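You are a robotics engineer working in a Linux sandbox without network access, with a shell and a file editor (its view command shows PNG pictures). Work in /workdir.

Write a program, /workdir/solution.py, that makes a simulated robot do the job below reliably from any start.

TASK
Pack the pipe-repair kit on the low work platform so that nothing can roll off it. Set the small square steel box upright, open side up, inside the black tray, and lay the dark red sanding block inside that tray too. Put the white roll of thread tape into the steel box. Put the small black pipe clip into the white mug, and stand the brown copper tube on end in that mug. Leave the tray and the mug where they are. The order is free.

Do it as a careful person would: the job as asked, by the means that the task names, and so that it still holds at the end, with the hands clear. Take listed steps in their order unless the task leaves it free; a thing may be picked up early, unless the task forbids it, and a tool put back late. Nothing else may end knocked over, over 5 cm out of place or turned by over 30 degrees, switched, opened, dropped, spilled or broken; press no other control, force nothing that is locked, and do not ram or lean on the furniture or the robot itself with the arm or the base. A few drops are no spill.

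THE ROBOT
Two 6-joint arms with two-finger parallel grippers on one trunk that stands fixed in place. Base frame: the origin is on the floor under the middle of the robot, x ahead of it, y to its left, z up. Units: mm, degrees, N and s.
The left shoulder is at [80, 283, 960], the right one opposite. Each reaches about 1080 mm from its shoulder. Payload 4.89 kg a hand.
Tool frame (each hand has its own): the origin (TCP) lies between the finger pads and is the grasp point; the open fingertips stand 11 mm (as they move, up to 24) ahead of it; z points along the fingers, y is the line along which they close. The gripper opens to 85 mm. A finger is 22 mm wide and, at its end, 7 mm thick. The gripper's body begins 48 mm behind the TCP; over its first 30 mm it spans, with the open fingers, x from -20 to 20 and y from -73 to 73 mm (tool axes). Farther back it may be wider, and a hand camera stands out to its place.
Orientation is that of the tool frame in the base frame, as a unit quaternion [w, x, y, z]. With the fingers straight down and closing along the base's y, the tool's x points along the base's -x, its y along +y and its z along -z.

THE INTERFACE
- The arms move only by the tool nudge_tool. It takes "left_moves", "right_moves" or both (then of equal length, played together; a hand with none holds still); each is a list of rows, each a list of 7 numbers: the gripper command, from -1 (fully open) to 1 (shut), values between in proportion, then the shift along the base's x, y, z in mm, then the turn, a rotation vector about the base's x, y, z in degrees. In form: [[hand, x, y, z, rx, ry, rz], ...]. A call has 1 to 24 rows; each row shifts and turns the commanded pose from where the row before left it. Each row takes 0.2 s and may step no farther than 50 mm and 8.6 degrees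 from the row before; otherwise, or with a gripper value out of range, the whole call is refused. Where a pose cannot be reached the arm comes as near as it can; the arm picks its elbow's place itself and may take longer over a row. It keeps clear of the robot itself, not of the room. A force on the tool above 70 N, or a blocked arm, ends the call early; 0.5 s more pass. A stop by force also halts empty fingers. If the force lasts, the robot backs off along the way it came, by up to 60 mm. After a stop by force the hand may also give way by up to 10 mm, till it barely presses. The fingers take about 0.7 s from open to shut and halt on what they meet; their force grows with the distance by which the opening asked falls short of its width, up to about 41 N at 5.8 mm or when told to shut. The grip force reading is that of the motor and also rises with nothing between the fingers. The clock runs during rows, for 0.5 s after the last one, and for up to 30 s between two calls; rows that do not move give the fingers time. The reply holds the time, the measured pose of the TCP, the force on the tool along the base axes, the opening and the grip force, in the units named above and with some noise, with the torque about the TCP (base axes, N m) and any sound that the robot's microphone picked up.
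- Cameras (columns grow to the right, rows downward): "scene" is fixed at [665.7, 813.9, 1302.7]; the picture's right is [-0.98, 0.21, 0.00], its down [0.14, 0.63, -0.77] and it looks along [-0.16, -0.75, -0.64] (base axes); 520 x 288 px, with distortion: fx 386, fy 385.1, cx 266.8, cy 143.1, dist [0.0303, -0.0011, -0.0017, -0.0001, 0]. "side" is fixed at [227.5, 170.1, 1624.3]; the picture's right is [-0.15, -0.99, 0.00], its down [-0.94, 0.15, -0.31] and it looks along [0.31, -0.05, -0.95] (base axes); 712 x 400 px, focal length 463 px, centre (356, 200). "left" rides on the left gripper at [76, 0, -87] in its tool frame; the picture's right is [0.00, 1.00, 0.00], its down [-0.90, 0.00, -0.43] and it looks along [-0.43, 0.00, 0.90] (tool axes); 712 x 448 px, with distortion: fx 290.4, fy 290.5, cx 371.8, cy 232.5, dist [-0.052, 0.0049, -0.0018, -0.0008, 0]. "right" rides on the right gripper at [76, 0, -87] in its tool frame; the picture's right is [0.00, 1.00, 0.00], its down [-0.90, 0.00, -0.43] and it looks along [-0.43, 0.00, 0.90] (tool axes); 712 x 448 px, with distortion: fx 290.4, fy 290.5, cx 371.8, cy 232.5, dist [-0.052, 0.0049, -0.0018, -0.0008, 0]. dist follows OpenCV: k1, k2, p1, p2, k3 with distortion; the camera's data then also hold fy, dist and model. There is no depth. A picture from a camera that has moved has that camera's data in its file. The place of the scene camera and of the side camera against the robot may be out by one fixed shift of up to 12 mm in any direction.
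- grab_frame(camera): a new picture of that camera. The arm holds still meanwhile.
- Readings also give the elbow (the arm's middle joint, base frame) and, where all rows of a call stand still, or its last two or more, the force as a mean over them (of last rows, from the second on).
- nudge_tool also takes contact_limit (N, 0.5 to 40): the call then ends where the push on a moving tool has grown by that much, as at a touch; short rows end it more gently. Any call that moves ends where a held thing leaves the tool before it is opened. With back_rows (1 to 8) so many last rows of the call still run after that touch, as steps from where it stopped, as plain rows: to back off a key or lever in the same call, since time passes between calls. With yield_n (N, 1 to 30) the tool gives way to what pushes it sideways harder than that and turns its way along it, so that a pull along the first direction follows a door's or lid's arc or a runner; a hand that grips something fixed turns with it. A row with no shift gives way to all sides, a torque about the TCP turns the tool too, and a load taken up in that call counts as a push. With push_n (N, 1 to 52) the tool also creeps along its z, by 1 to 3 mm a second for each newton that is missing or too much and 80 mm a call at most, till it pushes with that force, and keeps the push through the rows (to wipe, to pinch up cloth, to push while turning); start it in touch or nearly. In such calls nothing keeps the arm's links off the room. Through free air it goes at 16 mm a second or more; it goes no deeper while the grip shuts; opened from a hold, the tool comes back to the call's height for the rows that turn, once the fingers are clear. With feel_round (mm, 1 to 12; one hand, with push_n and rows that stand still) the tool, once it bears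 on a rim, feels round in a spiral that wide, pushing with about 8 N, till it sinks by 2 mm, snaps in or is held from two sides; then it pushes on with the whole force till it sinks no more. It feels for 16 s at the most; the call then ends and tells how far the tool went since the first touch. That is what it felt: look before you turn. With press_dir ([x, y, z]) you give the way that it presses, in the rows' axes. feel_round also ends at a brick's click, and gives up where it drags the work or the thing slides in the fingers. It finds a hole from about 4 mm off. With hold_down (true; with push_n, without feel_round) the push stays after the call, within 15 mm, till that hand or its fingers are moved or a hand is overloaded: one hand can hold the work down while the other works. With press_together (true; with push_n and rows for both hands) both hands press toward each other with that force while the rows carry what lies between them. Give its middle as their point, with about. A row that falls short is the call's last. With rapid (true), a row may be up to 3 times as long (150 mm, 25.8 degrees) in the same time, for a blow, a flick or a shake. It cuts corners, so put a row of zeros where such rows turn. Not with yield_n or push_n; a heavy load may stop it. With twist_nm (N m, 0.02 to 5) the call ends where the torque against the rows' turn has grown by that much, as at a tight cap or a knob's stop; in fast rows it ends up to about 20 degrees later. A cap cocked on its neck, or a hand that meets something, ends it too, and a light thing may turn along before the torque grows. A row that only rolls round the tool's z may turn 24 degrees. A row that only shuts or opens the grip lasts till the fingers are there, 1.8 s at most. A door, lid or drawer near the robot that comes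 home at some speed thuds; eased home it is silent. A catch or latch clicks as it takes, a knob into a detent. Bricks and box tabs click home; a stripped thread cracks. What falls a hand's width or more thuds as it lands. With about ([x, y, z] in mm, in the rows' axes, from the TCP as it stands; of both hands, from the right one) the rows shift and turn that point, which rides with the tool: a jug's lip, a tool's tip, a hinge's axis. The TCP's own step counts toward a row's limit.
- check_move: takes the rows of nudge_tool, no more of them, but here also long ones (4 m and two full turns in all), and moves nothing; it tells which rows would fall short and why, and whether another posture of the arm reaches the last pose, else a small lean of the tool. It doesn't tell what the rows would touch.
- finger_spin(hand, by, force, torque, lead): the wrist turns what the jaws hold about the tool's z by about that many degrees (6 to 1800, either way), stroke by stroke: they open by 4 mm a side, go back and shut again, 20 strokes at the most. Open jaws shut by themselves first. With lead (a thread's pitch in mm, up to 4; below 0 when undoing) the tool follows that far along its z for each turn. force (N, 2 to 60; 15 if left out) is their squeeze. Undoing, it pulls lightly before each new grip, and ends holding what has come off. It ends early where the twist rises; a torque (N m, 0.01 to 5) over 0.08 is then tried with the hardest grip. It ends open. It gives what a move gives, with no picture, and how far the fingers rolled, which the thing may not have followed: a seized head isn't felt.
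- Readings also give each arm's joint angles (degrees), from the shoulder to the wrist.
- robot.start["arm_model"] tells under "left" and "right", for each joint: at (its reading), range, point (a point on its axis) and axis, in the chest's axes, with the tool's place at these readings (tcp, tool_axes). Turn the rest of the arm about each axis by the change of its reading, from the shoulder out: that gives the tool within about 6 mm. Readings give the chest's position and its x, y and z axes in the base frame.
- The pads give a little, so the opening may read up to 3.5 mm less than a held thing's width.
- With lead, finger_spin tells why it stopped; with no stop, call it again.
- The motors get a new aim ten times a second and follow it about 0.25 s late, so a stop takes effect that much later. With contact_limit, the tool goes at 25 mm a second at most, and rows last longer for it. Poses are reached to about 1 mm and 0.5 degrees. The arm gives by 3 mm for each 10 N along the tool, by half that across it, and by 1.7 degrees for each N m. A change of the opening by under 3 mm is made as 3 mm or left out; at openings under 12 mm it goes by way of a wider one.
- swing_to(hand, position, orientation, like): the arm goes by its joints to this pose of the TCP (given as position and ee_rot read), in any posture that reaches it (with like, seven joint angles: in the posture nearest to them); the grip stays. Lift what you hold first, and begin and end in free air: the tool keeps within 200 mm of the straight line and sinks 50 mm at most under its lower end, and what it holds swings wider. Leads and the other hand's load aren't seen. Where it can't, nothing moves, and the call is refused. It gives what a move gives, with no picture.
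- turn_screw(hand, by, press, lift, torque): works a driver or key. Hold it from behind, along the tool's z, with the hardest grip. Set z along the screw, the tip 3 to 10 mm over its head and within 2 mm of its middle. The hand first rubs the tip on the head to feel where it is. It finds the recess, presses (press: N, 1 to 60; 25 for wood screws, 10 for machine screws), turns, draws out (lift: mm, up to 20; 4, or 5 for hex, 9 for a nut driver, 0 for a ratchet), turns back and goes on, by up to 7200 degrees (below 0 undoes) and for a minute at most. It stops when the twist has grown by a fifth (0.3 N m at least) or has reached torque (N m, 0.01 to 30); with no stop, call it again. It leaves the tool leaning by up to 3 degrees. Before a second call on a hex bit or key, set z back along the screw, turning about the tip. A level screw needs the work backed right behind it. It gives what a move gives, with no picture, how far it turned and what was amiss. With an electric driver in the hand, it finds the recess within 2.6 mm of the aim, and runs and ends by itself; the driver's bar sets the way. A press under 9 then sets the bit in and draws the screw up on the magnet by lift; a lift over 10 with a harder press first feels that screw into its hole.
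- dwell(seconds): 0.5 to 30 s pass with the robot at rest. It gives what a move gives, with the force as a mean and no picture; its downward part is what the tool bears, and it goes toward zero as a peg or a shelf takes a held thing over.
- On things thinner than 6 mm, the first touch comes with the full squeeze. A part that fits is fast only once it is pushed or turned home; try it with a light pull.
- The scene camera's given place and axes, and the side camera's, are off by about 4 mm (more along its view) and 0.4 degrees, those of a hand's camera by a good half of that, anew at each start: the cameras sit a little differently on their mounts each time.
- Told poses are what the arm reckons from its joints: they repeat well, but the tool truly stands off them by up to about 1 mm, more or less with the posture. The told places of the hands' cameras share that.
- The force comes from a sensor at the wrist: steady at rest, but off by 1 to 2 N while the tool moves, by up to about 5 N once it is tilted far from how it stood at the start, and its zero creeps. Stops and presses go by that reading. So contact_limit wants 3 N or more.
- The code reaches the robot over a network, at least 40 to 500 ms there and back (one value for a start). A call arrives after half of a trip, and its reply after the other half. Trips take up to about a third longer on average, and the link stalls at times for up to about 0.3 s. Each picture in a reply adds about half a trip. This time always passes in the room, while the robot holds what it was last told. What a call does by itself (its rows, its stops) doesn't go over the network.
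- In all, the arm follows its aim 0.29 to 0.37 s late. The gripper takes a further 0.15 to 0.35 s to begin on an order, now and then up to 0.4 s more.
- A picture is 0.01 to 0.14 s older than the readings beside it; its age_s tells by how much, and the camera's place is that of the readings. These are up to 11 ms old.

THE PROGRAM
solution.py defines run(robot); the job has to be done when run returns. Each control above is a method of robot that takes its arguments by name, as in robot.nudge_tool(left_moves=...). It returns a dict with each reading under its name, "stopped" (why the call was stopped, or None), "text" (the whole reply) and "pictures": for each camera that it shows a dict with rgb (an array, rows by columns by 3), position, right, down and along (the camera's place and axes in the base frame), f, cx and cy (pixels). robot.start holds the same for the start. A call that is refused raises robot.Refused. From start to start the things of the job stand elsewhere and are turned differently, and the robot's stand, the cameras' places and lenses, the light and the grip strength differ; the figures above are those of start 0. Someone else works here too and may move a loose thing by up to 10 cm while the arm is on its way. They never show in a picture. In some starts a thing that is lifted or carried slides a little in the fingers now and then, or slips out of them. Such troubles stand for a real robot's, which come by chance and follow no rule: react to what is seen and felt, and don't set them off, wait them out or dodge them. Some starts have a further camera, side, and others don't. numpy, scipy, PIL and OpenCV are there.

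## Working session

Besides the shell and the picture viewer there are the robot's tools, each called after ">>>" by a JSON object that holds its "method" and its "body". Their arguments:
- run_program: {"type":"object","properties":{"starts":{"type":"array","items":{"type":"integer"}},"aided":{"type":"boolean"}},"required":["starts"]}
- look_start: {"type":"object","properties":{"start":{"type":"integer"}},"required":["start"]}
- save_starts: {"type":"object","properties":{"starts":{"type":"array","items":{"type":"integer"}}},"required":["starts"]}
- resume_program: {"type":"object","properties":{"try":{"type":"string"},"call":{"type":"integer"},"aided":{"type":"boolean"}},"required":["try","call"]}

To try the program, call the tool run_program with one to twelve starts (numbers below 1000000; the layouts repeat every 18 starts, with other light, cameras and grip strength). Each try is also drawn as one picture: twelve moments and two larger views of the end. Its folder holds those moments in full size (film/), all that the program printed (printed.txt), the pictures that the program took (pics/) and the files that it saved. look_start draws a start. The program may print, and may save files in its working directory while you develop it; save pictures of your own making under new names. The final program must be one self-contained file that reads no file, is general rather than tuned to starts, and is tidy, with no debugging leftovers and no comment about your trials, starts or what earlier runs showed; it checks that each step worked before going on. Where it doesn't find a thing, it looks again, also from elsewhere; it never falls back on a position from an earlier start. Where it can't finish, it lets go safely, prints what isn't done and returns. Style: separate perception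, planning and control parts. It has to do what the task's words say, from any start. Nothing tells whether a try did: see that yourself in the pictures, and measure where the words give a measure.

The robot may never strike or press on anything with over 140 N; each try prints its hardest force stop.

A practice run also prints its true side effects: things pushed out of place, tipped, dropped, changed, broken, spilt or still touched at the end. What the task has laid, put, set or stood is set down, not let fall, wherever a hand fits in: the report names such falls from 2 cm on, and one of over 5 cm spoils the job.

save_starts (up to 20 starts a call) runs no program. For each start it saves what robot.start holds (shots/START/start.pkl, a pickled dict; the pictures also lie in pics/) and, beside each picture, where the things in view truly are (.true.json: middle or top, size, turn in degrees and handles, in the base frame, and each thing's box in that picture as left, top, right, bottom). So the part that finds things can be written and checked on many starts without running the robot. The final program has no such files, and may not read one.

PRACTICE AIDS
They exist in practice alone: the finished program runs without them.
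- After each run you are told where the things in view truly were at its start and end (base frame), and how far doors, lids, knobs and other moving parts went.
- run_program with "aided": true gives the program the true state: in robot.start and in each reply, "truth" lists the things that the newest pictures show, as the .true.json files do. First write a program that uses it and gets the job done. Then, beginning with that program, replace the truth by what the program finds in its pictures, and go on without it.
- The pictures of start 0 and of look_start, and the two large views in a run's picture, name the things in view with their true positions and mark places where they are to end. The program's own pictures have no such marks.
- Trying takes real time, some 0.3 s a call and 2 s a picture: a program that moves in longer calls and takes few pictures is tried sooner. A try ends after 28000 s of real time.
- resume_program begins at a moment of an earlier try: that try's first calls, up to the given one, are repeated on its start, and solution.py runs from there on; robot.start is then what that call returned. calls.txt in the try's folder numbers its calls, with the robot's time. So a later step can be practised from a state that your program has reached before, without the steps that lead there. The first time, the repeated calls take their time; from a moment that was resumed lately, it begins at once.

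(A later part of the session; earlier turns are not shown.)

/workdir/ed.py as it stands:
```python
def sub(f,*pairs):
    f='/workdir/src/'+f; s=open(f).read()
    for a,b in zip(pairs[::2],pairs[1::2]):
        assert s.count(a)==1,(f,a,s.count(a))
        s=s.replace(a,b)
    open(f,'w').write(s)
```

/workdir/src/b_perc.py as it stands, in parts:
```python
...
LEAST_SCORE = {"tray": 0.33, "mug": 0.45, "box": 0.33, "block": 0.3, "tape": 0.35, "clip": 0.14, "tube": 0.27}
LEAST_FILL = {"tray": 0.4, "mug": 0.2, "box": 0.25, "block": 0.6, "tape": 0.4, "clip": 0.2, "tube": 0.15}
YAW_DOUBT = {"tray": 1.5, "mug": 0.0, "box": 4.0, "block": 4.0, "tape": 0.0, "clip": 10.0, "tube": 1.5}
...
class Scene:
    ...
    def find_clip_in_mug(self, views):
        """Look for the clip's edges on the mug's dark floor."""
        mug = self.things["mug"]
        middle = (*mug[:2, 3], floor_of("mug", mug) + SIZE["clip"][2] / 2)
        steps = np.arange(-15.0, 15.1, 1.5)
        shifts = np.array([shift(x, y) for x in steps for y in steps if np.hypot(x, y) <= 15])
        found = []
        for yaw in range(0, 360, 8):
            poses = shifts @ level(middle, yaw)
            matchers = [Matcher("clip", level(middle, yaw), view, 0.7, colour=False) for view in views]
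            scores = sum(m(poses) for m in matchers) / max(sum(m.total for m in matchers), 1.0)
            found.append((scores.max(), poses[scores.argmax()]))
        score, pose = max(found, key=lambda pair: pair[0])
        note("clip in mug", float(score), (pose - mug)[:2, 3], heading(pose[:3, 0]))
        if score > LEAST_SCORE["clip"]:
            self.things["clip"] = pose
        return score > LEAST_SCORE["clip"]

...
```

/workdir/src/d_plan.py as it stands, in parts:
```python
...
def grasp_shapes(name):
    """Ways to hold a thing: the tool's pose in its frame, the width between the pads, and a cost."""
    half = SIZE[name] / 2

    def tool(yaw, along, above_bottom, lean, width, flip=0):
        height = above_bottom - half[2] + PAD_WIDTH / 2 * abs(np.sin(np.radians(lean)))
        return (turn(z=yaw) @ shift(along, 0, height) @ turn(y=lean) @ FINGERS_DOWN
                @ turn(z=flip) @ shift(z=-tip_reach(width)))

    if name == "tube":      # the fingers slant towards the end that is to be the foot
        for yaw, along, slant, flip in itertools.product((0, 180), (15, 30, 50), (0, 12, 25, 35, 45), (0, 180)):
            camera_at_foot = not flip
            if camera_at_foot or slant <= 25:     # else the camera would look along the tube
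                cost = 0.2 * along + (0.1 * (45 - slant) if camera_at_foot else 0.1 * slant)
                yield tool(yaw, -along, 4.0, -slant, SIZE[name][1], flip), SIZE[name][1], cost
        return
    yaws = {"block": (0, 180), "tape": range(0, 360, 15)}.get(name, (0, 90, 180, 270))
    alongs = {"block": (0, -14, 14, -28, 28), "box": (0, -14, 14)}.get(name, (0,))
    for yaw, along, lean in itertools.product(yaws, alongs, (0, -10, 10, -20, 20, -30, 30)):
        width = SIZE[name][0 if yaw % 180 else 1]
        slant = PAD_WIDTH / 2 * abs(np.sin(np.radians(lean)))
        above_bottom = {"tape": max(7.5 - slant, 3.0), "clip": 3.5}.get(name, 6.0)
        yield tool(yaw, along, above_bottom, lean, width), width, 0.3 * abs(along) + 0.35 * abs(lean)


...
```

```bash
cd /workdir; cat src/e_ctl.py src/f_job.py src/z_dev.py; cat build.sh ed.py
```

```text
# ======================================================================================
# Control
# ======================================================================================

class Touched(Trouble):
    """A guarded move met something."""


class Rig:
    """The robot with its newest readings."""

    def __init__(self, robot):
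        self.robot = robot
        self.readings = robot.start
        chest = np.array(robot.start["chest position"])
        self.hands = [Hand(self, side, Arm(robot.start["arm_model"][side], chest)) for side in ("left", "right")]

    def call(self, tool, **arguments):
        try:
            reply = getattr(self.robot, tool)(**arguments)
        except self.robot.Refused as refusal:
            raise Trouble(f"{tool} was refused: {refusal}") from refusal
        if "left_position" in reply:
            self.readings = reply
        return reply


class Hand:
    """One arm with its gripper and camera."""

    MAX_ROWS, MAX_SHIFT, MAX_TURN = 24, 48.0, 8.2

    def __init__(self, rig, side, arm):
        self.rig, self.side, self.arm = rig, side, arm
        self.command = -1.0
        self.load = None
        self.mount = np.zeros(3)    # correction of the camera's told place, in the tool frame
        self.white = None           # the platform's tones as this camera last saw them

    @property
    def pose(self):
        w, x, y, z = self.rig.readings[f"{self.side}_ee_rot"]
        pose = shift(*self.rig.readings[f"{self.side}_position"])
        pose[:3, :3] = Rotation.from_quat([x, y, z, w]).as_matrix()
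        return pose

    @property
    def gap(self):
        return float(self.rig.readings[f"{self.side}_finger_gap"])

    def look(self):
        picture = self.rig.call("grab_frame", camera=self.side)["pictures"][self.side]
        return View(picture, self.pose, self.gap, self.mount, self.load)

    def set_gap(self, gap):
        self.command = float(np.clip(1 - 2 * gap / FULL_GAP, -1, 1))
        self._nudge([[self.command] + [0.0] * 6] * 3)

    def move(self, waypoints, step=MAX_SHIFT, contact_limit=None):
        """Go along straight lines, gathering and losing speed gently; step is the most for one row."""
        poses = [self.pose]
        for goal in waypoints:
            length, angle = self.arm.extent(poses[-1], goal)
            count = int(np.ceil(max(length / step, angle / self.MAX_TURN, 1e-6)))
            speeds = np.r_[0.5, np.ones(count - 1), 0.5] if step > 12 and count > 1 else np.ones(count)
            if length > 0.15 or angle > 0.1:
                poses += list(self.arm.line(poses[-1], goal, np.cumsum(speeds) / speeds.sum()))
        rows = [[self.command, *(b - a)[:3, 3].tolist(), *rotation_between(a, b).tolist()]
                for a, b in zip(poses, poses[1:])]
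        options = {"contact_limit": contact_limit} if contact_limit else {}
        for first in range(0, len(rows), self.MAX_ROWS):
            self._nudge(rows[first:first + self.MAX_ROWS], **options)
        if distance(self.pose, poses[-1]) > 6 or np.linalg.norm(rotation_between(self.pose, poses[-1])) > 3:
            raise Trouble(f"the {self.side} hand fell short of its aim")

    def feel_to(self, goal, creep=8.0):
        """Go straight to a goal, the last stretch slowly, and stop at a touch; tells how far short that was."""
        length = distance(self.pose, goal)
        try:
            if length > creep + 2:
                self.move(self.arm.line(self.pose, goal, [1 - creep / length]), step=5.0, contact_limit=5.0)
            self.move([goal], step=1.5, contact_limit=3.5)
        except Touched:
            return max(distance(self.pose, goal), 0.01)
        return 0.0

    def _nudge(self, rows, **options):
        stopped = self.rig.call("nudge_tool", **{f"{self.side}_moves": rows}, **options)["stopped"]
        if stopped and "as much as was asked" in stopped:
            raise Touched(f"the {self.side} hand met something")
        if stopped:
            raise Trouble(stopped)


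# ======================================================================================
# The job
# ======================================================================================

PARK = {"left": (600, 620, 980), "right": (560, -560, 980)}
LOOKOUTS = {"left": [(720, 300, 960), (620, 150, 960), (480, 300, 960)],
            "right": [(560, -60, 960), (800, -130, 940), (660, -280, 960)]}
MOST_STEPS = 8


class Packer:
    """Looks, chooses the next thing to move, moves it and checks the outcome, till the kit is packed."""

    def __init__(self, robot):
        self.hands = Rig(robot).hands
        self.scene = Scene()
        self.stale = True

    # ---- moving about ----

    def go(self, hand, goal):
        if self.scene.platform is None:
            return hand.move([goal])
        things = self.scene.others(hand.load and hand.load.name)
        path = plan_route(hand.arm, hand.pose, goal, hand.gap, things, self.headroom, hand.load)
        if path is None:
            raise Trouble(f"there is no way for the {hand.side} hand")
        hand.move(path)

    @property
    def headroom(self):
        """The height above which no loose thing is met, wherever it may have been put."""
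        return self.scene.platform.z + SIZE["tube"][2]

    def park(self, hand):
        goal = shift(*PARK[hand.side]) @ FINGERS_DOWN
        if distance(hand.pose, goal) > 20:
            self.go(hand, goal)

    def travel(self, hand, goal):
        for other in self.hands:
            if other is not hand:
                self.park(other)
        self.go(hand, goal)

    # ---- looking ----

    def look(self, hand):
        view = hand.look()
        if self.scene.platform:
            hand.white = view.balance(self.scene.platform, hand.white)
        return view

    def look_at(self, hand, name, like):
        """Two pictures of a thing from near by."""
        pose = self.scene.things[name]
        target = np.r_[pose[:2, 3], top_of(name, pose)]
        things = self.scene.others(hand.load and hand.load.name)
        poses = plan_views(hand.arm, name, target, like, things, self.headroom, hand.load)
        if poses is None:
            raise Trouble(f"the {hand.side} hand cannot look at the {name}")
        views = []
        for pose in sorted(poses, key=lambda pose: distance(pose, hand.pose)):
            self.travel(hand, pose)
            views.append(self.look(hand))
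        return views

    def inspect(self, hand, name, like):
        """Find a thing anew from near by, and with it its neighbours."""
        views = self.look_at(hand, name, like)
        before = self.scene.things[name]
        if not self.scene.find(name, views, self.scene.around(name, 115.0)):
            raise Trouble(f"the {name} is not where it was")
        if distance(before, self.scene.things[name]) > 30:
            print(f"The {name} has moved.")
            views = self.look_at(hand, name, like)
            if not self.scene.find(name, views, self.scene.around(name, 40.0)):
                raise Trouble(f"the {name} is not where it seemed to be")
        return views

    def survey(self):
        """Look over the whole workplace with both hands and find everything."""
        view_sets = []
        for hand in self.hands:
            hand.set_gap(FULL_GAP)
            views = []
            for position in LOOKOUTS[hand.side]:
                self.travel(hand, shift(*position) @ FINGERS_DOWN)
                views.append(hand.look())
            if hand.white is None:
                hand.mount = calibrate_mount(views)
                for view in views:
                    view.eye += view.tool[:3, :3] @ hand.mount
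            view_sets.append(views)
        self.scene.platform = find_platform(view_sets) or self.scene.platform
        if self.scene.platform is None:
            raise Trouble("the platform is not in sight")
        for hand, views in zip(self.hands, view_sets):
            for view in views:
                hand.white = view.balance(self.scene.platform, hand.white)
        in_mug = {name: self.scene.things[name] for name in ("clip", "tube") if is_packed(name, self.scene.things)}
        self.scene.things = dict(in_mug)
        for name in ("mug", "tray", "block", "box", "tape", "tube", "clip"):
            if name not in in_mug and not self.scene.find(name, sum(view_sets, []), self.scene.platform):
                print(f"The {name} is not in sight.")
        self.stale = False

    # ---- handling ----

    def pick(self, plan):
        """Take a thing, making sure at the last moment that it is still there."""
        hand, name = plan.hand, plan.name
        for _ in range(4):
            self.inspect(hand, name, self.scene.things[name] @ plan.grasp.in_thing)
            plan = plan_transfer([hand], name, plan.destination, self.scene)
            if plan is None:
                raise Trouble(f"the {hand.side} hand cannot take the {name} where it is now")
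            self.travel(hand, shift(z=LIFT) @ self.scene.things[name] @ plan.grasp.in_thing)
            if self.scene.track(name, [self.look(hand)]):
                break
        else:
            raise Trouble(f"the {name} cannot be made out")
        tool = self.scene.things[name] @ plan.grasp.in_thing
        above = shift(z=LIFT) @ tool
        hand.set_gap(plan.grasp.opening)
        hand.move([above])
        if hand.feel_to(tool) > 2.5:
            hand.move([above], step=10.0)
            raise Trouble(f"the fingers met something on the way to the {name}")
        in_tool = load_of(name, plan.grasp).in_tool
        hand.set_gap(0.0)
        if abs(hand.gap - plan.grasp.width) > 4.5:
            hand.set_gap(max(plan.grasp.opening, min(hand.gap + 6, FULL_GAP)))
            hand.move([above], step=10.0)
            raise Trouble(f"the fingers did not close on the {name}")
        hand.load = Load(name, in_tool)
        hand.move([above], step=10.0)
        self.check_load(hand, self.look(hand))

    def check_load(self, hand, view):
        if hand.gap < 10:
            raise Trouble(f"the {hand.load.name} has slipped out")
        hand.load = measure_load(view) or hand.load

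    def put(self, hand, destination):
        """Set the held thing down, aiming anew whenever it has slid or the container has shifted."""
        name = hand.load.name
        for _ in range(6):
            placement = self.aim(hand, destination)
            self.travel(hand, placement.hover)
            views = [self.look(hand)]
            self.check_load(hand, views[0])
            if destination != "platform" and not self.scene.track(destination, views):
                self.inspect(hand, destination, hand.pose)
                continue
            placement = self.aim(hand, destination)
            if distance(hand.pose, placement.hover) > 15 or np.linalg.norm(rotation_between(hand.pose, placement.hover)) > 8:
                continue
            if destination == "box":
                hand.move([shift(z=15.0) @ placement.tool], step=10.0)
                views.append(self.look(hand))
                self.check_load(hand, views[1])
                self.scene.track(destination, views, 1.0)
                placement = self.aim(hand, destination)
                hand.move([shift(z=13.0) @ placement.tool], step=10.0)
            else:
                hand.move([placement.hover], step=10.0)
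            short = hand.feel_to(shift(z=STAND_OFF[name]) @ placement.tool)
            note("short", name, short)
            if short < EARLY_TOUCH[name]:
                return self.let_go(hand, placement)
            hand.move([placement.hover], step=10.0)
        raise Trouble(f"the {name} does not go into its place")

    def aim(self, hand, destination):
        placements = plan_placements(hand.arm, hand.load, hand.gap, destination, self.scene, hand.pose)
        if not placements:
            raise Trouble(f"the {hand.side} hand cannot bring the {hand.load.name} to the {destination}")
        return placements[0]

    def let_go(self, hand, placement):
        name, in_tool = hand.load
        self.scene.things[name] = hand.pose @ in_tool
        hand.load = None
        hand.set_gap(min(hand.gap + RELEASE[name], FULL_GAP))
        hand.move([shift(*placement.away * 60.0) @ hand.pose], step=10.0)
        hand.set_gap(FULL_GAP)

    def transfer(self, plan):
        hand, name, destination = plan.hand, plan.name, plan.destination
        if destination != "platform":
            views = self.inspect(hand, destination, plan.placement.tool)
            if destination == "mug":
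                self.scene.find_clip_in_mug(views) if name == "tube" else None
        self.pick(plan)
        self.put(hand, destination)
        self.confirm(hand, name, destination)

    def confirm(self, hand, name, destination):
        """See where a thing has come to rest."""
        if destination != "mug":
            self.inspect(hand, name, hand.pose)
        elif name == "clip":
            self.scene.things[name][2, 3] = floor_of("mug", self.scene.things["mug"]) + 6
            self.scene.find_clip_in_mug(self.inspect(hand, "mug", hand.pose))
        else:
            self.scene.find_standing_tube([self.look(hand)])
        note("packed", name, is_packed(name, self.scene.things))

    # ---- the order of work ----

    def unpacked(self):
        return [name for name in DESTINATION if not is_packed(name, self.scene.things)]

    def choose(self):
        """The next transfer: the one with most room for the fingers, and the tall tube last."""
        todo = [name for name in self.unpacked() if name in self.scene.things and DESTINATION[name] in self.scene.things]
        ready = [name for name in todo if not set(COMES_AFTER.get(name, [])) & set(todo)]
        plans = [plan_transfer(self.hands, name, DESTINATION[name], self.scene) for name in ready]
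        return min(filter(None, plans), key=lambda plan: (plan.name == "tube", plan.grasp.cost), default=None)

    def recover(self):
        for hand in self.hands:
            if hand.load and hand.gap < 10:
                hand.load = None
            if hand.load:
                self.put(hand, "platform")
        self.stale = True

    def work(self):
        for _ in range(MOST_STEPS):
            try:
                if self.stale:
                    self.survey()
                plan = self.choose()
                if plan is None:
                    break
                note("plan", plan.name, (plan.hand.side, round(plan.cost)))
                self.transfer(plan)
            except Trouble as trouble:
                print(f"Trouble: {trouble}.")
                self.recover()
        for hand in self.hands:
            self.park(hand)
        print("Not done:", self.unpacked())


STAND_OFF = {"box": 1.0, "block": 1.0, "tape": 0.0, "clip": 0.0, "tube": -5.0}
EARLY_TOUCH = {"box": 5.0, "block": 5.0, "tape": 2.5, "clip": 12.0, "tube": 24.0}


def run(robot):
    Packer(robot).work()


# ---- development wrapper ----
import pickle, time, traceback
NAMES={'steel back box':'box','abrasive block':'block','thread tape roll':'tape','20 mm black clip':'clip','tarnished copper pipe':'tube','patterned mug':'mug','paperwork tray':'tray'}
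SYM={'tray':180,'block':180,'box':90,'tube':180,'clip':360,'tape':1e-6,'mug':1e-6}
LIMIT=90; TR={}; RAW={}; SHOTS=[]; CLOCK=[0]; PK=[]
np.set_printoptions(precision=1,suppress=True,linewidth=200)
def note(*a): print(f'  [{CLOCK[0]:.0f}s #{len(SHOTS)-1}]',*[round(x,2) if isinstance(x,float) else x for x in a])
def _upd(rep):
    if 'clock' in rep: CLOCK[0]=rep['clock']
    for t in rep.get('truth') or []:
        RAW[t['name']+('' if 'centre' in t else '_top')]=t
        if 'centre' in t and t['name'] in NAMES:
            n=NAMES[t['name']]; c=np.array(t['centre'],float)
            if n=='mug': c[:2]-=17.7*np.array([np.cos(np.radians(t['yaw'])),np.sin(np.radians(t['yaw']))])
            TR[n]=(level(c,t['yaw']),t['tilt'])
_call=Rig.call
def call2(self,tool,**a):
    rep=_call(self,tool,**a); _upd(rep)
    if rep.get('stopped'): note('STOP',rep['stopped'][:160],[rep.get(s+'_ft_force') for s in('left','right')])
    return rep
Rig.call=call2
_init=View.__init__
def init2(self,picture,tool,gap,mount,load=None):
    _init(self,picture,tool,gap,mount,load); self.id=len(SHOTS)
    if len(SHOTS)>LIMIT: raise SystemError('picture limit')
    pic={k:v for k,v in picture.items() if k!='rgb'}; pic['png']=cv2.imencode('.png',picture['rgb'])[1]
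    sc=PK[0].scene; f=__import__('sys')._getframe(2); tag=[]
    while f and f.f_code.co_name!='work': tag.append(f.f_code.co_name); f=f.f_back
    SHOTS.append(dict(pic=pic,tool=tool,gap=gap,load=load and tuple(load),mount=mount,side=__import__('sys')._getframe(1).f_locals['self'].side,tag='<'.join(tag),
        truth={k:v[0] for k,v in TR.items()},tilt={k:v[1] for k,v in TR.items()},raw=dict(RAW),things={k:v.copy() for k,v in sc.things.items()},platform=sc.platform and sc.platform.pose))
View.__init__=init2
_fit=fit
def fit(name,pose,views,spread,axes=np.eye(4),hidden_by=None):
    m=_fit(name,pose,views,spread,axes,hidden_by); s=''
    if name in TR:
        t,tilt=TR[name]; s=f'err {m.pose[:3,3]-t[:3,3]} yaw {wrap(heading(m.pose[:3,0])-heading(t[:3,0]),SYM[name]):.0f} truetilt {tilt}'
    tl=angle_between(m.pose[:3,2],UP) if name!='tube' else np.degrees(np.arcsin(abs(m.pose[2,0])))
    note('fit',__import__('sys')._getframe(1).f_code.co_name,name,f'{len(views)}v s{m.score:.2f} f{m.fill:.2f} seen{m.seen:.2f} at {m.pose[:3,3]} moved {(m.pose-pose)[:3,3]} tilt {tl:.0f}',s)
    return m
_pinit=Packer.__init__
def pinit(self,robot): _pinit(self,robot); PK.append(self)
Packer.__init__=pinit
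_run=run
def run(robot):
    _upd(robot.start)
    try: _run(robot)
    except Exception: print(traceback.format_exc())
    pickle.dump(SHOTS,open('shots.pkl','wb'))
#!/bin/sh
cd /workdir/src
if [ "$1" = final ]; then cat a_base.py b_perc.py c_arm.py d_plan.py e_ctl.py f_job.py | grep -v '^ *note(' > ../solution.py
else cat a_base.py b_perc.py c_arm.py d_plan.py e_ctl.py f_job.py z_dev.py > ../solution.py; fi
python -m py_compile ../solution.py
def sub(f,*pairs):
    f='/workdir/src/'+f; s=open(f).read()
    for a,b in zip(pairs[::2],pairs[1::2]):
        assert s.count(a)==1,(f,a,s.count(a))
        s=s.replace(a,b)
    open(f,'w').write(s)
```

```bash
cd /workdir; cat util.py pdev.py show.py t16.py t18.py; ls runs
```

```text
import pickle, json, glob, os, numpy as np, cv2
def load(s):
    return pickle.load(open(f'shots/{s}/start.pkl','rb'))
def truth(s):
    T={}
    for f in sorted(glob.glob(f'shots/{s}/pics/*.true.json')):
        for t in json.load(open(f))['things']:
            T[t['name']+('' if 'centre' in t else '_top')]=t
    return T
def project(p,P):
    P=np.asarray(P,float); d=P-p['position']
    z=d@p['along']; x=d@p['right']/z; y=d@p['down']/z
    k1,k2,p1,p2,k3=p.get('dist',np.zeros(5)); r2=x*x+y*y
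    g=1+r2*(k1+r2*(k2+r2*k3))
    xd=x*g+2*p1*x*y+p2*(r2+2*x*x); yd=y*g+p1*(r2+2*y*y)+2*p2*x*y
    return np.stack([p['f']*xd+p['cx'],p.get('fy',p['f'])*yd+p['cy']],-1)
def ortho(p,c,z,half,res,yaw=0):
    a=np.arange(-half,half,res)+res/2
    u,v=np.meshgrid(a,-a); ca,sa=np.cos(np.radians(yaw)),np.sin(np.radians(yaw))
    P=np.stack([c[0]+u*ca-v*sa,c[1]+u*sa+v*ca,np.full_like(u,z)],-1)
    q=project(p,P).astype(np.float32)
    return cv2.remap(p['rgb'],q[...,0],q[...,1],cv2.INTER_CUBIC)
def grid(im,half,res,step=10):
    im=im.copy(); n=im.shape[0]
    for a in np.arange(-(half//step)*step,half+.1,step):
        for b in np.arange(-(half//step)*step,half+.1,step):
            cv2.circle(im,(int((a+half)/res),int((b+half)/res)),1,(0,255,255) if a or b else (0,255,0),-1)
    return im
def shots(path):
    S=pickle.load(open(path+'/shots.pkl','rb'))
    for s in S:
        if 'png' in s['pic']: s['pic']['rgb']=cv2.imdecode(s['pic'].pop('png'),1)
        if 'raw' in s and 'site mug_top' in s['raw'] and 'mug' in s['truth']:
            s['truth']['mug']=s['truth']['mug'].copy(); s['truth']['mug'][:2,3]=s['raw']['site mug_top']['top'][:2]
    return S
def sheet(ims,cols,w=400,name='view/a.jpg',labels=None):
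    out=[]
    for i,im in enumerate(ims):
        if im.ndim==2: im=np.dstack([im]*3)
        if im.dtype!=np.uint8: im=np.clip(im*255,0,255).astype(np.uint8)
        im=cv2.resize(im,(w,int(round(im.shape[0]*w/im.shape[1]))),interpolation=cv2.INTER_AREA if im.shape[1]>w else cv2.INTER_CUBIC).copy()
        if labels: cv2.putText(im,str(labels[i]),(3,14),0,0.45,(0,255,0),1)
        out.append(im)
    H=max(o.shape[0] for o in out); out=[np.pad(o,((0,H-o.shape[0]),(0,0),(0,0))) for o in out]
    while len(out)%cols: out.append(out[0]*0)
    cv2.imwrite(name,np.vstack([np.hstack(out[i:i+cols]) for i in range(0,len(out),cols)])[...,::-1],[1,90])
DATA=['runs/005_start0','runs/005_start1']+[f'runs/006_start{i}' for i in range(2,14)]
from util import *
import time,sys
for f in ('a_base','b_perc','c_arm','d_plan'): exec(open(f'src/{f}.py').read())
np.set_printoptions(precision=2,suppress=True,linewidth=200)
def mk(s,mount=np.zeros(3)):
    v=View(s['pic'],s['tool'],s['gap'],mount,s.get('load')); v.rgb=s['pic']['rgb']; return v
def draw(v,name,pose,col=(0,255,0),im=None):
    im=v.rgb.copy() if im is None else im
    o=outline(name,pose,v.eye)
    for q in v.project(apply(pose,o.points)): cv2.circle(im,(int(round(q[0])),int(round(q[1]))),0,col,-1)
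    return im
def crop(v,im,pose,mm):
    q=v.project(pose[:3,3][None])[0]; r=int(mm*v.focal[0]/np.linalg.norm(pose[:3,3]-v.eye))
    return cv2.getRectSubPix(im,(2*r,2*r),(float(q[0]//1)+.5,float(q[1]//1)+.5))
CAL=pickle.load(open('cal.pkl','rb')) if os.path.exists('cal.pkl') else {}
def setup(r):
    S=shots(r); mount,pp,half=CAL[r]; P=Patch(pp,*half*2); white={}
    for s in S:
        s['v']=None
    def V(s):
        if s['v'] is None:
            s['v']=mk(s,mount[s['side']])
            if s['side'] not in white:
                white[s['side']]=mk(next(q for q in S if q['side']==s['side']),mount[s['side']]).balance(P,None)
            s['v'].balance(P,white[s['side']])
        return s['v']
    return S,P,V
SYM={'tray':180,'block':180,'box':90,'tube':180,'clip':360,'tape':1e-6,'mug':1e-6}
def err(n,p,t): return np.r_[p[:3,3]-t[:3,3],wrap(heading(p[:3,0])-heading(t[:3,0]),SYM[n])]
def jobshots(r):
    S=shots(r); plat=next(s['platform'] for s in S if s['platform'] is not None); mounts={}; white={}
    for s in S:
        if np.any(s['mount']): mounts[s['side']]=s['mount']
    for i,s in enumerate(S):
        s['i']=i; s['load']=s['load'] and Load(*s['load'])
    def V(s):
        if isinstance(s,int): s=S[s]
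        if 'v' not in s:
            m=mounts.get(s['side'],np.zeros(3)); P=Patch(plat,*PLATFORM)
            if s['side'] not in white: white[s['side']]=mk(next(q for q in S if q['side']==s['side']),m).balance(P,None)
            s['v']=mk(s,m); s['v'].balance(P,white[s['side']])
        return s['v']
    return S,Patch(plat,*PLATFORM),V
def note(*a): print(*a)
from pdev import *
# show.py run idx[:name] ...
S,P,V=jobshots('runs/'+sys.argv[1]); ims=[];lab=[]
for a in sys.argv[2:]:
    i,*n=a.split(':'); s=S[int(i)]; v=V(s); im=(255*(v.rgb/255.)**.8).astype(np.uint8)
    if n and n[0]: im=v.likeness(n[0])
    else:
        if n:
            for k,p in s['things'].items():
                if not(s['load'] and s['load'].name==k): im=draw(v,k,p,im=im)
            if s['load']: im=draw(v,s['load'].name,s['tool']@s['load'].in_tool,(255,0,255),im=im)
    ims.append(im); lab.append(f"{i} {s['side']} {s['tag'][:40]}")
sheet(ims,3 if len(ims)>4 else 2,640,labels=lab)
from pdev import *
from multiprocessing import Pool
NAMES={'steel back box':'box','abrasive block':'block','thread tape roll':'tape','20 mm black clip':'clip','tarnished copper pipe':'tube','patterned mug':'mug','paperwork tray':'tray'}
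class Sc:
    def others(s,n): return {k:v for k,v in s.things.items() if k!=n}
class H: pass
def layout(s):
    T=truth(s); d=load(s); sc=Sc(); sc.things={}
    for k,n in NAMES.items():
        if k in T: sc.things[n]=level((*T[k]['centre'][:2],569+SIZE[n][2]/2),T[k]['yaw'])
    sc.things['mug']=level((*T['site mug_top']['top'][:2],569+52.5),0)
    sc.things['tray']=level((*T['tray_top']['top'][:2],569+17.5),T['tray_top']['yaw'])
    sc.platform=Patch(level((650,40,569),-60),*PLATFORM)
    hands=[]
    for sd in('left','right'):
        h=H(); h.side=sd; h.arm=Arm(d['arm_model'][sd],np.array(d['chest position'])); hands.append(h)
    return sc,hands
def job(s):
    sc,hands=layout(s); line=f'{s:2}'; t=time.time()
    todo=list(DESTINATION)
    while todo:
        ready=[n for n in todo if not any(b in todo for b in COMES_AFTER.get(n,[]))]
        plans=[p for p in (plan_transfer(hands,n,DESTINATION[n],sc) for n in ready) if p]
        if not plans: line+=f' STUCK {todo}'; break
        p=min(plans,key=lambda p:p.grasp.cost+(100 if p.name=='tube' else 0))
        g=sc.things[p.name]@p.grasp.in_thing; ld=load_of(p.name,p.grasp)
        room=clearance(p.hand.arm,g[None],p.grasp.opening,sc.others(p.name))[0]
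        line+=f' | {p.name} {p.hand.side[0]} c{p.grasp.cost:.0f}+{p.placement.cost:.0f} room{min(room,99):.0f} lean{angle_between(g[:3,2],-UP):.0f}'
        if p.name=='tube': line+=f' cam{"U" if p.placement.tool[2,0]>0 else "D"} roll {p.hand.arm.solve(np.array([g,p.placement.tool])).roll.round()}'
        sc.things[p.name]=p.placement.tool@ld.in_tool
        if p.name=='clip': line+=f' d{674-sc.things["clip"][2,3]:.0f}'; sc.things['clip']=level((*sc.things['clip'][:2,3],581),0)
        if p.name=='tape': sc.things['tape'][2,3]=584
        todo.remove(p.name)
    return line+f' t{time.time()-t:.0f}'
if __name__=='__main__':
  with Pool(2) as p: print('\n'.join(p.map(job,range(18))))
from pdev import *
S,P,V=jobshots('runs/007_start0'); print(S[38]['things']['clip'][:3,3]-S[38]['things']['mug'][:3,3])
for i in (31,38,49):
    sc=Scene(); sc.platform=P; sc.things=dict(S[i+2]['things']); t=time.time(); sc.find_clip_in_mug([V(i),V(i+1)]); print(time.time()-t)
002_start0
003_start0
004_start2
005_start0
005_start1
006_start10
006_start11
006_start12
006_start13
006_start2
006_start3
006_start4
006_start5
006_start6
006_start7
006_start8
006_start9
007_start0
```

```bash
cd /workdir; export OMP_NUM_THREADS=1; python - <<'E'
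from ed import sub
sub('d_plan.py','camera_at_foot = not flip','camera_at_foot = bool(flip)')
sub('b_perc.py','''        if score > LEAST_SCORE["clip"]:
            self.things["clip"] = pose
        return score > LEAST_SCORE["clip"]''','''        if score > LEAST_SCORE_IN_MUG:
            self.things["clip"] = pose
        return score > LEAST_SCORE_IN_MUG''','''LEAST_FILL = {''','''LEAST_SCORE_IN_MUG = 0.3
LEAST_FILL = {''')
E
time python t16.py | sed 's/.*| tube/tube/'
```

```text
tube r c5+9 room99 lean45 camD roll [95. 94.] t8
tube l c5+9 room99 lean12 camU roll [16. 12.] t5
tube r c6+8 room99 lean45 camD roll [-132. -132.] t7
tube r c5+9 room99 lean45 camD roll [-122. -118.] t6
tube r c6+9 room82 lean45 camD roll [-127. -127.] t10
tube r c6+12 room99 lean25 camU roll [ -20. -152.] t8
tube r c4+9 room99 lean45 camD roll [32.  9.] t4
tube r c5+9 room99 lean35 camD roll [38. 33.] t5
tube r c5+9 room99 lean45 camD roll [80. 76.] t9
tube r c6+10 room99 lean45 camD roll [153.  95.] t8
tube r c5+9 room99 lean35 camD roll [38. 33.] t5
tube r c6+12 room99 lean25 camU roll [-18. 150.] t4
tube r c6+9 room99 lean45 camD roll [144. 110.] t5
tube l c6+9 room99 lean25 camU roll [5. 3.] t4
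tube r c5+10 room99 lean35 camD roll [31. -8.] t4
tube r c5+9 room99 lean45 camD roll [-113. -108.] t5
tube l c3+8 room99 lean0 camU roll [4. 0.] t6
tube r c5+9 room69 lean45 camD roll [-125. -128.] t7
real	0m58.944s
user	1m40.567s
sys	0m7.270s
```

```bash
cd /workdir; ./build.sh
```

```text
(no output)
```

>>> {"method": "run_program", "body": {"starts": [0,1,5,16], "aided": true}}

```text
start 0: the program ran to its end; ended at 61 s after 34 calls; force stops 0; side effects: none; picture: runs/008_start0/film.png
truly, at the start (base frame, mm): steel back box middle [616.0, -11.0, 581.0], turned 120.0 degrees; tray top [600.0, 209.0, 573.0], turned 55.0 degrees; abrasive block middle [715.0, 54.0, 581.0], turned -45.0 degrees; thread tape roll middle [536.0, 44.0, 577.0], turned -65.0 degrees; steel back box top [616.0, -11.0, 572.0], turned 120.0 degrees; 20 mm black clip middle [794.0, 10.0, 575.0], turned 106.0 degrees; site mug top [484.0, 327.0, 575.0], turned 176.0 degrees; tarnished copper pipe middle [844.0, -139.0, 582.0], turned -98.0 degrees; patterned mug middle [466.0, 329.0, 622.0], turned 176.0 degrees; paperwork tray middle [600.0, 209.0, 586.0], turned 55.0 degrees
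truly, at the end (base frame, mm): steel back box middle [616.0, -12.0, 581.0], turned 120.0 degrees; tray top [600.0, 209.0, 573.0], turned 55.0 degrees; abrasive block middle [715.0, 54.0, 581.0], turned -45.0 degrees; thread tape roll middle [536.0, 44.0, 577.0], turned -65.0 degrees; steel back box top [616.0, -12.0, 572.0], turned 120.0 degrees; 20 mm black clip middle [794.0, 10.0, 575.0], turned 106.0 degrees; site mug top [484.0, 327.0, 575.0], turned 176.0 degrees; tarnished copper pipe middle [844.0, -139.0, 582.0], turned -98.0 degrees; paperwork tray middle [600.0, 209.0, 586.0], turned 55.0 degrees; hop-up platform middle [622.0, 92.0, 285.0], turned -60.0 degrees; patterned mug middle [466.0, 329.0, 622.0], turned 176.0 degrees; half-used plaster sack middle [578.0, -117.0, 272.0], turned -41.0 degrees
nd tube 6v s0.60 f0.95 seen1.00 at [ 843.6 -139.1  581. ] moved [ 1.1  1.1 -3.8] tilt 0 err [-0.4 -0.1 -1. ] yaw -0 truetilt 0
  [22s #5] look tube 1.91
  [22s #5] fit find clip 6v s0.24 f0.42 seen1.00 at [792.2   9.6 574.8] moved [ 1.3  0.5 -2.2] tilt 0 err [-1.8 -0.4 -0.2] yaw 5 truetilt 0
  [22s #5] look clip 1.13
  [22s #5] plan box ('right', 3)
  [41s #7] fit find tray 2v s0.53 f0.76 seen1.00 at [600.  207.2 587.6] moved [-0.2 -0.3 -0.9] tilt 0 err [-0.  -1.8  1.6] yaw 0 truetilt 0
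  [41s #7] look tray 1.39
  [46s #9] fit find box 2v s0.63 f0.65 seen1.00 at [615.8 -10.8 581.5] moved [ 1.5  0.4 -2. ] tilt 0 err [-0.2  0.2  0.5] yaw -0 truetilt 0
  [46s #9] look box 1.05
  [48s #10] fit track box 1v s0.59 f0.75 seen1.00 at [615.9 -11.1 581.5] moved [ 0.1 -0.3 -0. ] tilt 0 err [-0.1 -0.1  0.5] yaw -0 truetilt 0
  [59s #10] STOP stopped in row 5 (right hand): the held thing left the tool; the commanded pose is now the measured one [[0.1, -0.2, -1.0], [0.3, 0.3, -0.2]]
Trouble: stopped in row 5 (right hand): the held thing left the tool; the commanded pose is now the measured one.
Traceback (most recent call last):
  File "solution.py", line 1439, in work
    self.transfer(plan)
    ~~~~~~~~~~~~~^^^^^^
  File "solution.py", line 1395, in transfer
    self.pick(plan)
    ~~~~~~~~~^^^^^^
  File "solution.py", line 1337, in pick
    hand.move([above], step=10.0)
    ~~~~~~~~~^^^^^^^^^^^^^^^^^^^^
  File "solution.py", line 1178, in move
    self._nudge(rows[first:first + self.MAX_ROWS], **options)
    ~~~~~~~~~~~^^^^^^^^^^^^^^^^^^^^^^^^^^^^^^^^^^^^^^^^^^^^^^
  File "solution.py", line 1198, in _nudge
    raise Trouble(stopped)
<run_path>.Trouble: stopped in row 5 (right hand): the held thing left the tool; the commanded pose is now the measured one

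During handling of the above exception, another exception occurred:

Traceback (most recent call last):
  File "solution.py", line 1501, in run
    try: _run(robot)
         ~~~~^^^^^^^
  File "solution.py", line 1453, in run
    Packer(robot).work()
    ~~~~~~~~~~~~~~~~~~^^
  File "solution.py", line 1442, in work
    self.recover()
    ~~~~~~~~~~~~^^
  File "solution.py", line 1427, in recover
    self.put(hand, "platform")
    ~~~~~~~~^^^^^^^^^^^^^^^^^^
  File "solution.py", line 1352, in put
    self.check_load(hand, views[0])
    ~~~~~~~~~~~~~~~^^^^^^^^^^^^^^^^
  File "solution.py", line 1342, in check_load
    raise Trouble(f"the {hand.load.name} has slipped out")
<run_path>.Trouble: the box has slipped out

start 1: the program ran to its end; ended at 511 s after 254 calls; force stops 0; side effects: tarnished pipe is still touched; picture: runs/008_start1/film.png
truly, at the start (base frame, mm): steel back box middle [637.0, -54.0, 581.0], turned 25.0 degrees; tray top [679.0, 204.0, 573.0], turned 51.0 degrees; abrasive block middle [806.0, -10.0, 581.0], turned 41.0 degrees; thread tape roll middle [694.0, -142.0, 577.0], turned -45.0 degrees; steel back box top [637.0, -54.0, 572.0], turned 25.0 degrees; 20 mm black clip middle [878.0, -148.0, 575.0], turned 6.0 degrees; site mug top [491.0, 299.0, 575.0], turned -103.0 degrees; tarnished copper pipe middle [812.0, -160.0, 582.0], turned -45.0 degrees; patterned mug middle [487.0, 281.0, 622.0], turned -103.0 degrees; paperwork tray middle [679.0, 204.0, 586.0], turned 51.0 degrees
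truly, at the end (base frame, mm): steel back box middle [647.0, 165.0, 586.0], turned 50.0 degrees; tray top [677.0, 203.0, 573.0], turned 51.0 degrees; abrasive block middle [706.0, 237.0, 585.0], turned 140.0 degrees; thread tape roll middle [646.0, 165.0, 585.0], turned -16.0 degrees; steel back box top [647.0, 165.0, 576.0], turned 50.0 degrees; 20 mm black clip middle [484.0, 300.0, 582.0], turned -1.0 degrees; site mug top [491.0, 299.0, 576.0], turned -103.0 degrees; tarnished copper pipe middle [505.0, 294.0, 810.0], turned -77.0 degrees; patterned mug middle [487.0, 281.0, 622.0], turned -103.0 degrees; paperwork tray middle [677.0, 203.0, 587.0], turned 51.0 degrees
 [0.  2.5 0. ] tilt 0 err [-13.1  92.5  -1.2] yaw -5 truetilt 20
  [455s #80] fit find tube 2v s0.56 f0.69 seen1.00 at [654.6 -64.5 583.3] moved [ 0.7 -0.5 -2.4] tilt 0 err [-0.4  0.5  0.3] yaw 0 truetilt 0
  [455s #80] look tube 1.42
The tube has moved.
  [462s #82] fit find tube 2v s0.51 f0.66 seen0.90 at [655.1 -64.4 582.5] moved [-3.5  2.1 -3.2] tilt 0 err [ 0.1  0.6 -0.5] yaw 0 truetilt 0
  [462s #82] look tube 1.44
  [466s #83] fit track tube 1v s0.54 f0.68 seen0.88 at [654.7 -64.2 582.5] moved [-0.4  0.2  0. ] tilt 0 err [-0.3  0.8 -0.5] yaw 0 truetilt 0
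  [480s #84] fit measure_load tube 1v s0.66 f0.69 seen0.38 at [652.6 -63.9 632.3] moved [-1.2  0.5  0.2] tilt 1 err [-2.4  1.1 -0.7] yaw 0 truetilt 1
  [485s #85] fit measure_load tube 1v s0.54 f0.63 seen0.41 at [503.8 297.5 810.1] moved [-0.9  1.1 -2.2] tilt 89 err [-1.2  1.5  0.1] yaw -8 truetilt 89
  [485s #85] fit track mug 1v s0.00 f0.00 seen0.00 at [491.  299.3 621.6] moved [0. 0. 0.] tilt 0 err [ 0.   1.  -0.4] yaw 0 truetilt 0
  [492s #87] fit find mug 2v s1.11 f0.63 seen0.40 at [491.1 299.1 621.9] moved [ 0.1 -0.2 -2.6] tilt 0 err [ 0.1  0.9 -0.1] yaw 0 truetilt 0
  [492s #87] look mug 0.66
  [498s #88] fit measure_load tube 1v s0.54 f0.90 seen0.40 at [502.4 299.1 814.7] moved [-1.1  2.3  1.9] tilt 90 err [-1.6  3.1  2.7] yaw 86 truetilt 90
  [498s #88] fit track mug 1v s0.00 f0.00 seen0.00 at [491.1 299.1 621.9] moved [0. 0. 0.] tilt 0 err [ 0.1  0.9 -0.1] yaw 0 truetilt 0
  [505s #90] fit find mug 2v s1.09 f0.66 seen0.42 at [490.8 299.6 621.8] moved [-0.4 -1.6 -2.7] tilt 0 err [-0.2  1.3 -0.2] yaw 0 truetilt 0
  [505s #90] look mug 0.68
Traceback (most recent call last):
  File "solution.py", line 1501, in run
    try: _run(robot)
         ~~~~^^^^^^^
  File "solution.py", line 1453, in run
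    Packer(robot).work()
    ~~~~~~~~~~~~~~~~~~^^
  File "solution.py", line 1439, in work
    self.transfer(plan)
    ~~~~~~~~~~~~~^^^^^^
  File "solution.py", line 1396, in transfer
    self.put(hand, destination)
    ~~~~~~~~^^^^^^^^^^^^^^^^^^^
  File "solution.py", line 1351, in put
    views = [self.look(hand)]
             ~~~~~~~~~^^^^^^
  File "solution.py", line 1249, in look
    view = hand.look()
  File "solution.py", line 1159, in look
    return View(picture, self.pose, self.gap, self.mount, self.load)
  File "solution.py", line 1480, in init2
    if len(SHOTS)>LIMIT: raise SystemError('picture limit')
                         ^^^^^^^^^^^^^^^^^^^^^^^^^^^^^^^^^^
SystemError: picture limit

start 5: the program ran to its end; ended at 501 s after 265 calls; force stops 0; side effects: tarnished pipe is still touched; picture: runs/008_start5/film.png
truly, at the start (base frame, mm): steel back box middle [623.0, -64.0, 581.0], turned 126.0 degrees; tray top [626.0, 153.0, 573.0], turned -120.0 degrees; abrasive block middle [738.0, -6.0, 581.0], turned 24.0 degrees; thread tape roll middle [698.0, -117.0, 577.0], turned -131.0 degrees; steel back box top [623.0, -64.0, 572.0], turned 126.0 degrees; 20 mm black clip middle [842.0, -20.0, 575.0], turned 178.0 degrees; site mug top [545.0, 361.0, 575.0], turned -43.0 degrees; tarnished copper pipe middle [873.0, -192.0, 582.0], turned 25.0 degrees; patterned mug middle [559.0, 349.0, 621.0], turned -43.0 degrees; paperwork tray middle [626.0, 153.0, 586.0], turned -120.0 degrees
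truly, at the end (base frame, mm): steel back box middle [602.0, 110.0, 587.0], turned 149.0 degrees; tray top [625.0, 152.0, 574.0], turned -121.0 degrees; abrasive block middle [646.0, 181.0, 586.0], turned -31.0 degrees; thread tape roll middle [602.0, 110.0, 587.0], turned -124.0 degrees; steel back box top [602.0, 110.0, 578.0], turned 149.0 degrees; 20 mm black clip middle [541.0, 368.0, 582.0], turned 126.0 degrees; site mug top [544.0, 360.0, 576.0], turned -44.0 degrees; tarnished copper pipe middle [593.0, 319.0, 734.0], turned 120.0 degrees; patterned mug middle [557.0, 347.0, 623.0], turned -44.0 degrees; paperwork tray middle [625.0, 152.0, 588.0], turned -121.0 degrees; hop-up platform middle [650.0, 52.0, 286.0], turned -60.0 degrees
.2] yaw -0 truetilt 1
  [469s #83] fit find mug 2v s1.11 f0.78 seen0.40 at [543.6 360.9 622.7] moved [ 0.1  0.2 -2.8] tilt 0 err [-0.6  1.6 -0.3] yaw -0 truetilt 1
  [469s #83] look mug 0.74
  [473s #84] fit measure_load tube 1v s0.55 f0.63 seen0.42 at [553.7 353.4 814.3] moved [-0.2  0.3  0.7] tilt 89 err [-2.3  3.4  6.3] yaw -1 truetilt 87
  [473s #84] fit track mug 1v s0.00 f0.00 seen0.00 at [543.6 360.9 622.7] moved [0. 0. 0.] tilt 0 err [-0.6  1.6 -0.3] yaw -0 truetilt 1
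  [480s #86] fit find mug 2v s1.13 f0.78 seen0.40 at [543.6 360.8 622.6] moved [ 1.9 -2.1 -2.9] tilt 0 err [-0.7  1.5 -0.4] yaw -0 truetilt 1
  [480s #86] look mug 0.72
  [484s #87] fit measure_load tube 1v s0.50 f0.70 seen0.44 at [552.8 354.8 813. ] moved [-1.3  1.9 -0.1] tilt 87 err [-3.2  4.8  7. ] yaw 5 truetilt 87
  [484s #87] fit track mug 1v s0.00 f0.00 seen0.00 at [543.6 360.8 622.6] moved [0. 0. 0.] tilt 0 err [-0.7  1.5 -0.4] yaw -0 truetilt 1
  [491s #89] fit find mug 2v s1.14 f0.76 seen0.42 at [543.6 360.8 622.8] moved [-0.   0.  -2.7] tilt 0 err [-0.7  1.5 -0.2] yaw -0 truetilt 1
  [491s #89] look mug 0.79
  [496s #90] fit measure_load tube 1v s0.56 f0.72 seen0.46 at [553.7 351.7 813.6] moved [-0.1 -0.1  0.3] tilt 90 err [-3.3  4.7  7.6] yaw -72 truetilt 90
  [496s #90] fit track mug 1v s0.00 f0.00 seen0.00 at [543.6 360.8 622.8] moved [0. 0. 0.] tilt 0 err [-0.7  1.5 -0.2] yaw -0 truetilt 1
Traceback (most recent call last):
  File "solution.py", line 1501, in run
    try: _run(robot)
         ~~~~^^^^^^^
  File "solution.py", line 1453, in run
    Packer(robot).work()
    ~~~~~~~~~~~~~~~~~~^^
  File "solution.py", line 1439, in work
    self.transfer(plan)
    ~~~~~~~~~~~~~^^^^^^
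  File "solution.py", line 1396, in transfer
    self.put(hand, destination)
    ~~~~~~~~^^^^^^^^^^^^^^^^^^^
  File "solution.py", line 1354, in put
    self.inspect(hand, destination, hand.pose)
    ~~~~~~~~~~~~^^^^^^^^^^^^^^^^^^^^^^^^^^^^^^
  File "solution.py", line 1270, in inspect
    views = self.look_at(hand, name, like)
  File "solution.py", line 1265, in look_at
    views.append(self.look(hand))
                 ~~~~~~~~~^^^^^^
  File "solution.py", line 1249, in look
    view = hand.look()
  File "solution.py", line 1159, in look
    return View(picture, self.pose, self.gap, self.mount, self.load)
  File "solution.py", line 1480, in init2
    if len(SHOTS)>LIMIT: raise SystemError('picture limit')
                         ^^^^^^^^^^^^^^^^^^^^^^^^^^^^^^^^^^
SystemError: picture limit

start 16: the program ran to its end; ended at 417 s after 250 calls; force stops 0; side effects: none; picture: runs/008_start16/film.png
truly, at the start (base frame, mm): steel back box middle [627.0, -12.0, 581.0], turned 137.0 degrees; tray top [551.0, 185.0, 573.0], turned -132.0 degrees; abrasive block middle [699.0, 127.0, 581.0], turned -43.0 degrees; thread tape roll middle [849.0, -47.0, 577.0], turned 40.0 degrees; steel back box top [627.0, -12.0, 572.0], turned 137.0 degrees; 20 mm black clip middle [756.0, 26.0, 575.0], turned 143.0 degrees; site mug top [482.0, 353.0, 575.0], turned 25.0 degrees; tarnished copper pipe middle [759.0, -121.0, 582.0], turned -33.0 degrees; patterned mug middle [498.0, 361.0, 621.0], turned 25.0 degrees
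truly, at the end (base frame, mm): steel back box middle [583.0, 221.0, 585.0], turned -132.0 degrees; tray top [551.0, 185.0, 573.0], turned -132.0 degrees; abrasive block middle [526.0, 153.0, 585.0], turned -42.0 degrees; thread tape roll middle [585.0, 224.0, 585.0], turned 71.0 degrees; steel back box top [583.0, 221.0, 576.0], turned -132.0 degrees; 20 mm black clip middle [470.0, 354.0, 581.0], turned 172.0 degrees; site mug top [481.0, 353.0, 575.0], turned 25.0 degrees; tarnished copper pipe middle [515.0, 350.0, 702.0], turned 172.0 degrees
[351s #78] look mug 1.01
  [351s #78] fit find tray 6v s0.81 f0.98 seen1.00 at [549.2 183.3 587.3] moved [ 0.1  1.6 -1.2] tilt 0 err [-1.8 -1.7  1.3] yaw -0 truetilt 0
  [351s #78] look tray 0.97
  [351s #78] fit find block 6v s0.66 f0.97 seen1.00 at [525.8 152.5 585.9] moved [ 1.   1.9 -0.4] tilt 0 err [-0.2 -0.5  0.9] yaw -0 truetilt 0
  [351s #78] look block 1.95
  [351s #78] fit find box 6v s0.74 f0.60 seen1.00 at [581.5 219.9 587.2] moved [0.2 0.7 0.8] tilt 0 err [-1.5 -1.1  2.2] yaw -0 truetilt 0
  [351s #78] look box 1.01
  [351s #78] fit find tape 6v s0.79 f0.91 seen1.00 at [584.4 223.5 584.7] moved [-0.5 -0.5 -1. ] tilt 0 err [-0.6 -0.5 -0.3] yaw 0 truetilt 0
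  [351s #78] look tape 1.31
  [351s #78] fit find tube 6v s0.64 f0.94 seen1.00 at [627.   38.3 582.1] moved [ 0.9  1.4 -2.7] tilt 0 err [-1.  -1.7  0.1] yaw 0 truetilt 0
  [351s #78] look tube 1.84
  [351s #78] plan tube ('left', 11)
  [372s #80] fit find mug 2v s0.84 f0.71 seen1.00 at [481.4 352.7 620. ] moved [ 1.1 -1.  -3.5] tilt 0 err [-0.5 -0.9 -1. ] yaw -0 truetilt 0
  [372s #80] look mug 0.98
  [372s #80] clip in mug 0.37 [-4.5  3. ] 168.0
  [378s #82] fit find tube 2v s0.55 f0.96 seen0.85 at [628.9  38.8 580. ] moved [-3.1 -4.5 -4.7] tilt 0 err [ 0.9 -1.2 -2. ] yaw -0 truetilt 0
  [378s #82] look tube 1.74
  [383s #83] fit track tube 1v s0.59 f0.90 seen0.74 at [626.4  35.1 580. ] moved [-2.5 -3.7  0. ] tilt 0 err [-1.6 -4.9 -2. ] yaw -0 truetilt 0
  [394s #84] fit measure_load tube 1v s0.73 f0.79 seen0.57 at [625.5  34.1 631.4] moved [-0.7 -1.3  1. ] tilt 1 err [-3.5 -5.9 -1.6] yaw -0 truetilt 0
  [399s #85] fit measure_load tube 1v s0.67 f0.99 seen0.57 at [494.2 347.8 810.3] moved [ 1.4  2.5 -0.5] tilt 89 err [ 2.2  2.8 -7.7] yaw -44 truetilt 90
  [399s #85] fit track mug 1v s0.86 f0.60 seen0.38 at [483.4 357.1 620. ] moved [2.  4.4 0. ] tilt 0 err [ 1.5  3.5 -1. ] yaw -0 truetilt 0
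  [406s #85] STOP stopped in row 23 (left hand): the force on the tool changed by as much as was asked; the commanded pose now lies on the row's line, as far along as the tool go [[-2.9, 0.1, 0.4], [-0.1, 0.2, -0.2]]
  [406s #85] short tube 10.62
  [412s #86] fit find_standing_tube tube 1v s0.31 f0.94 seen0.41 at [516.5 354.2 692.5] moved [33.1 -2.8 -1. ] tilt 77 err [ 1.5  4.2 -9.5] yaw -25 truetilt 84
  [412s #86] fit find_standing_tube tube 1v s0.53 f0.89 seen0.45 at [514.1 354.5 683.6] moved [ 1.8 -2.6 -1.1] tilt 71 err [ -0.9   4.5 -18.4] yaw 13 truetilt 84
  [412s #86] packed tube True
Not done: []
```

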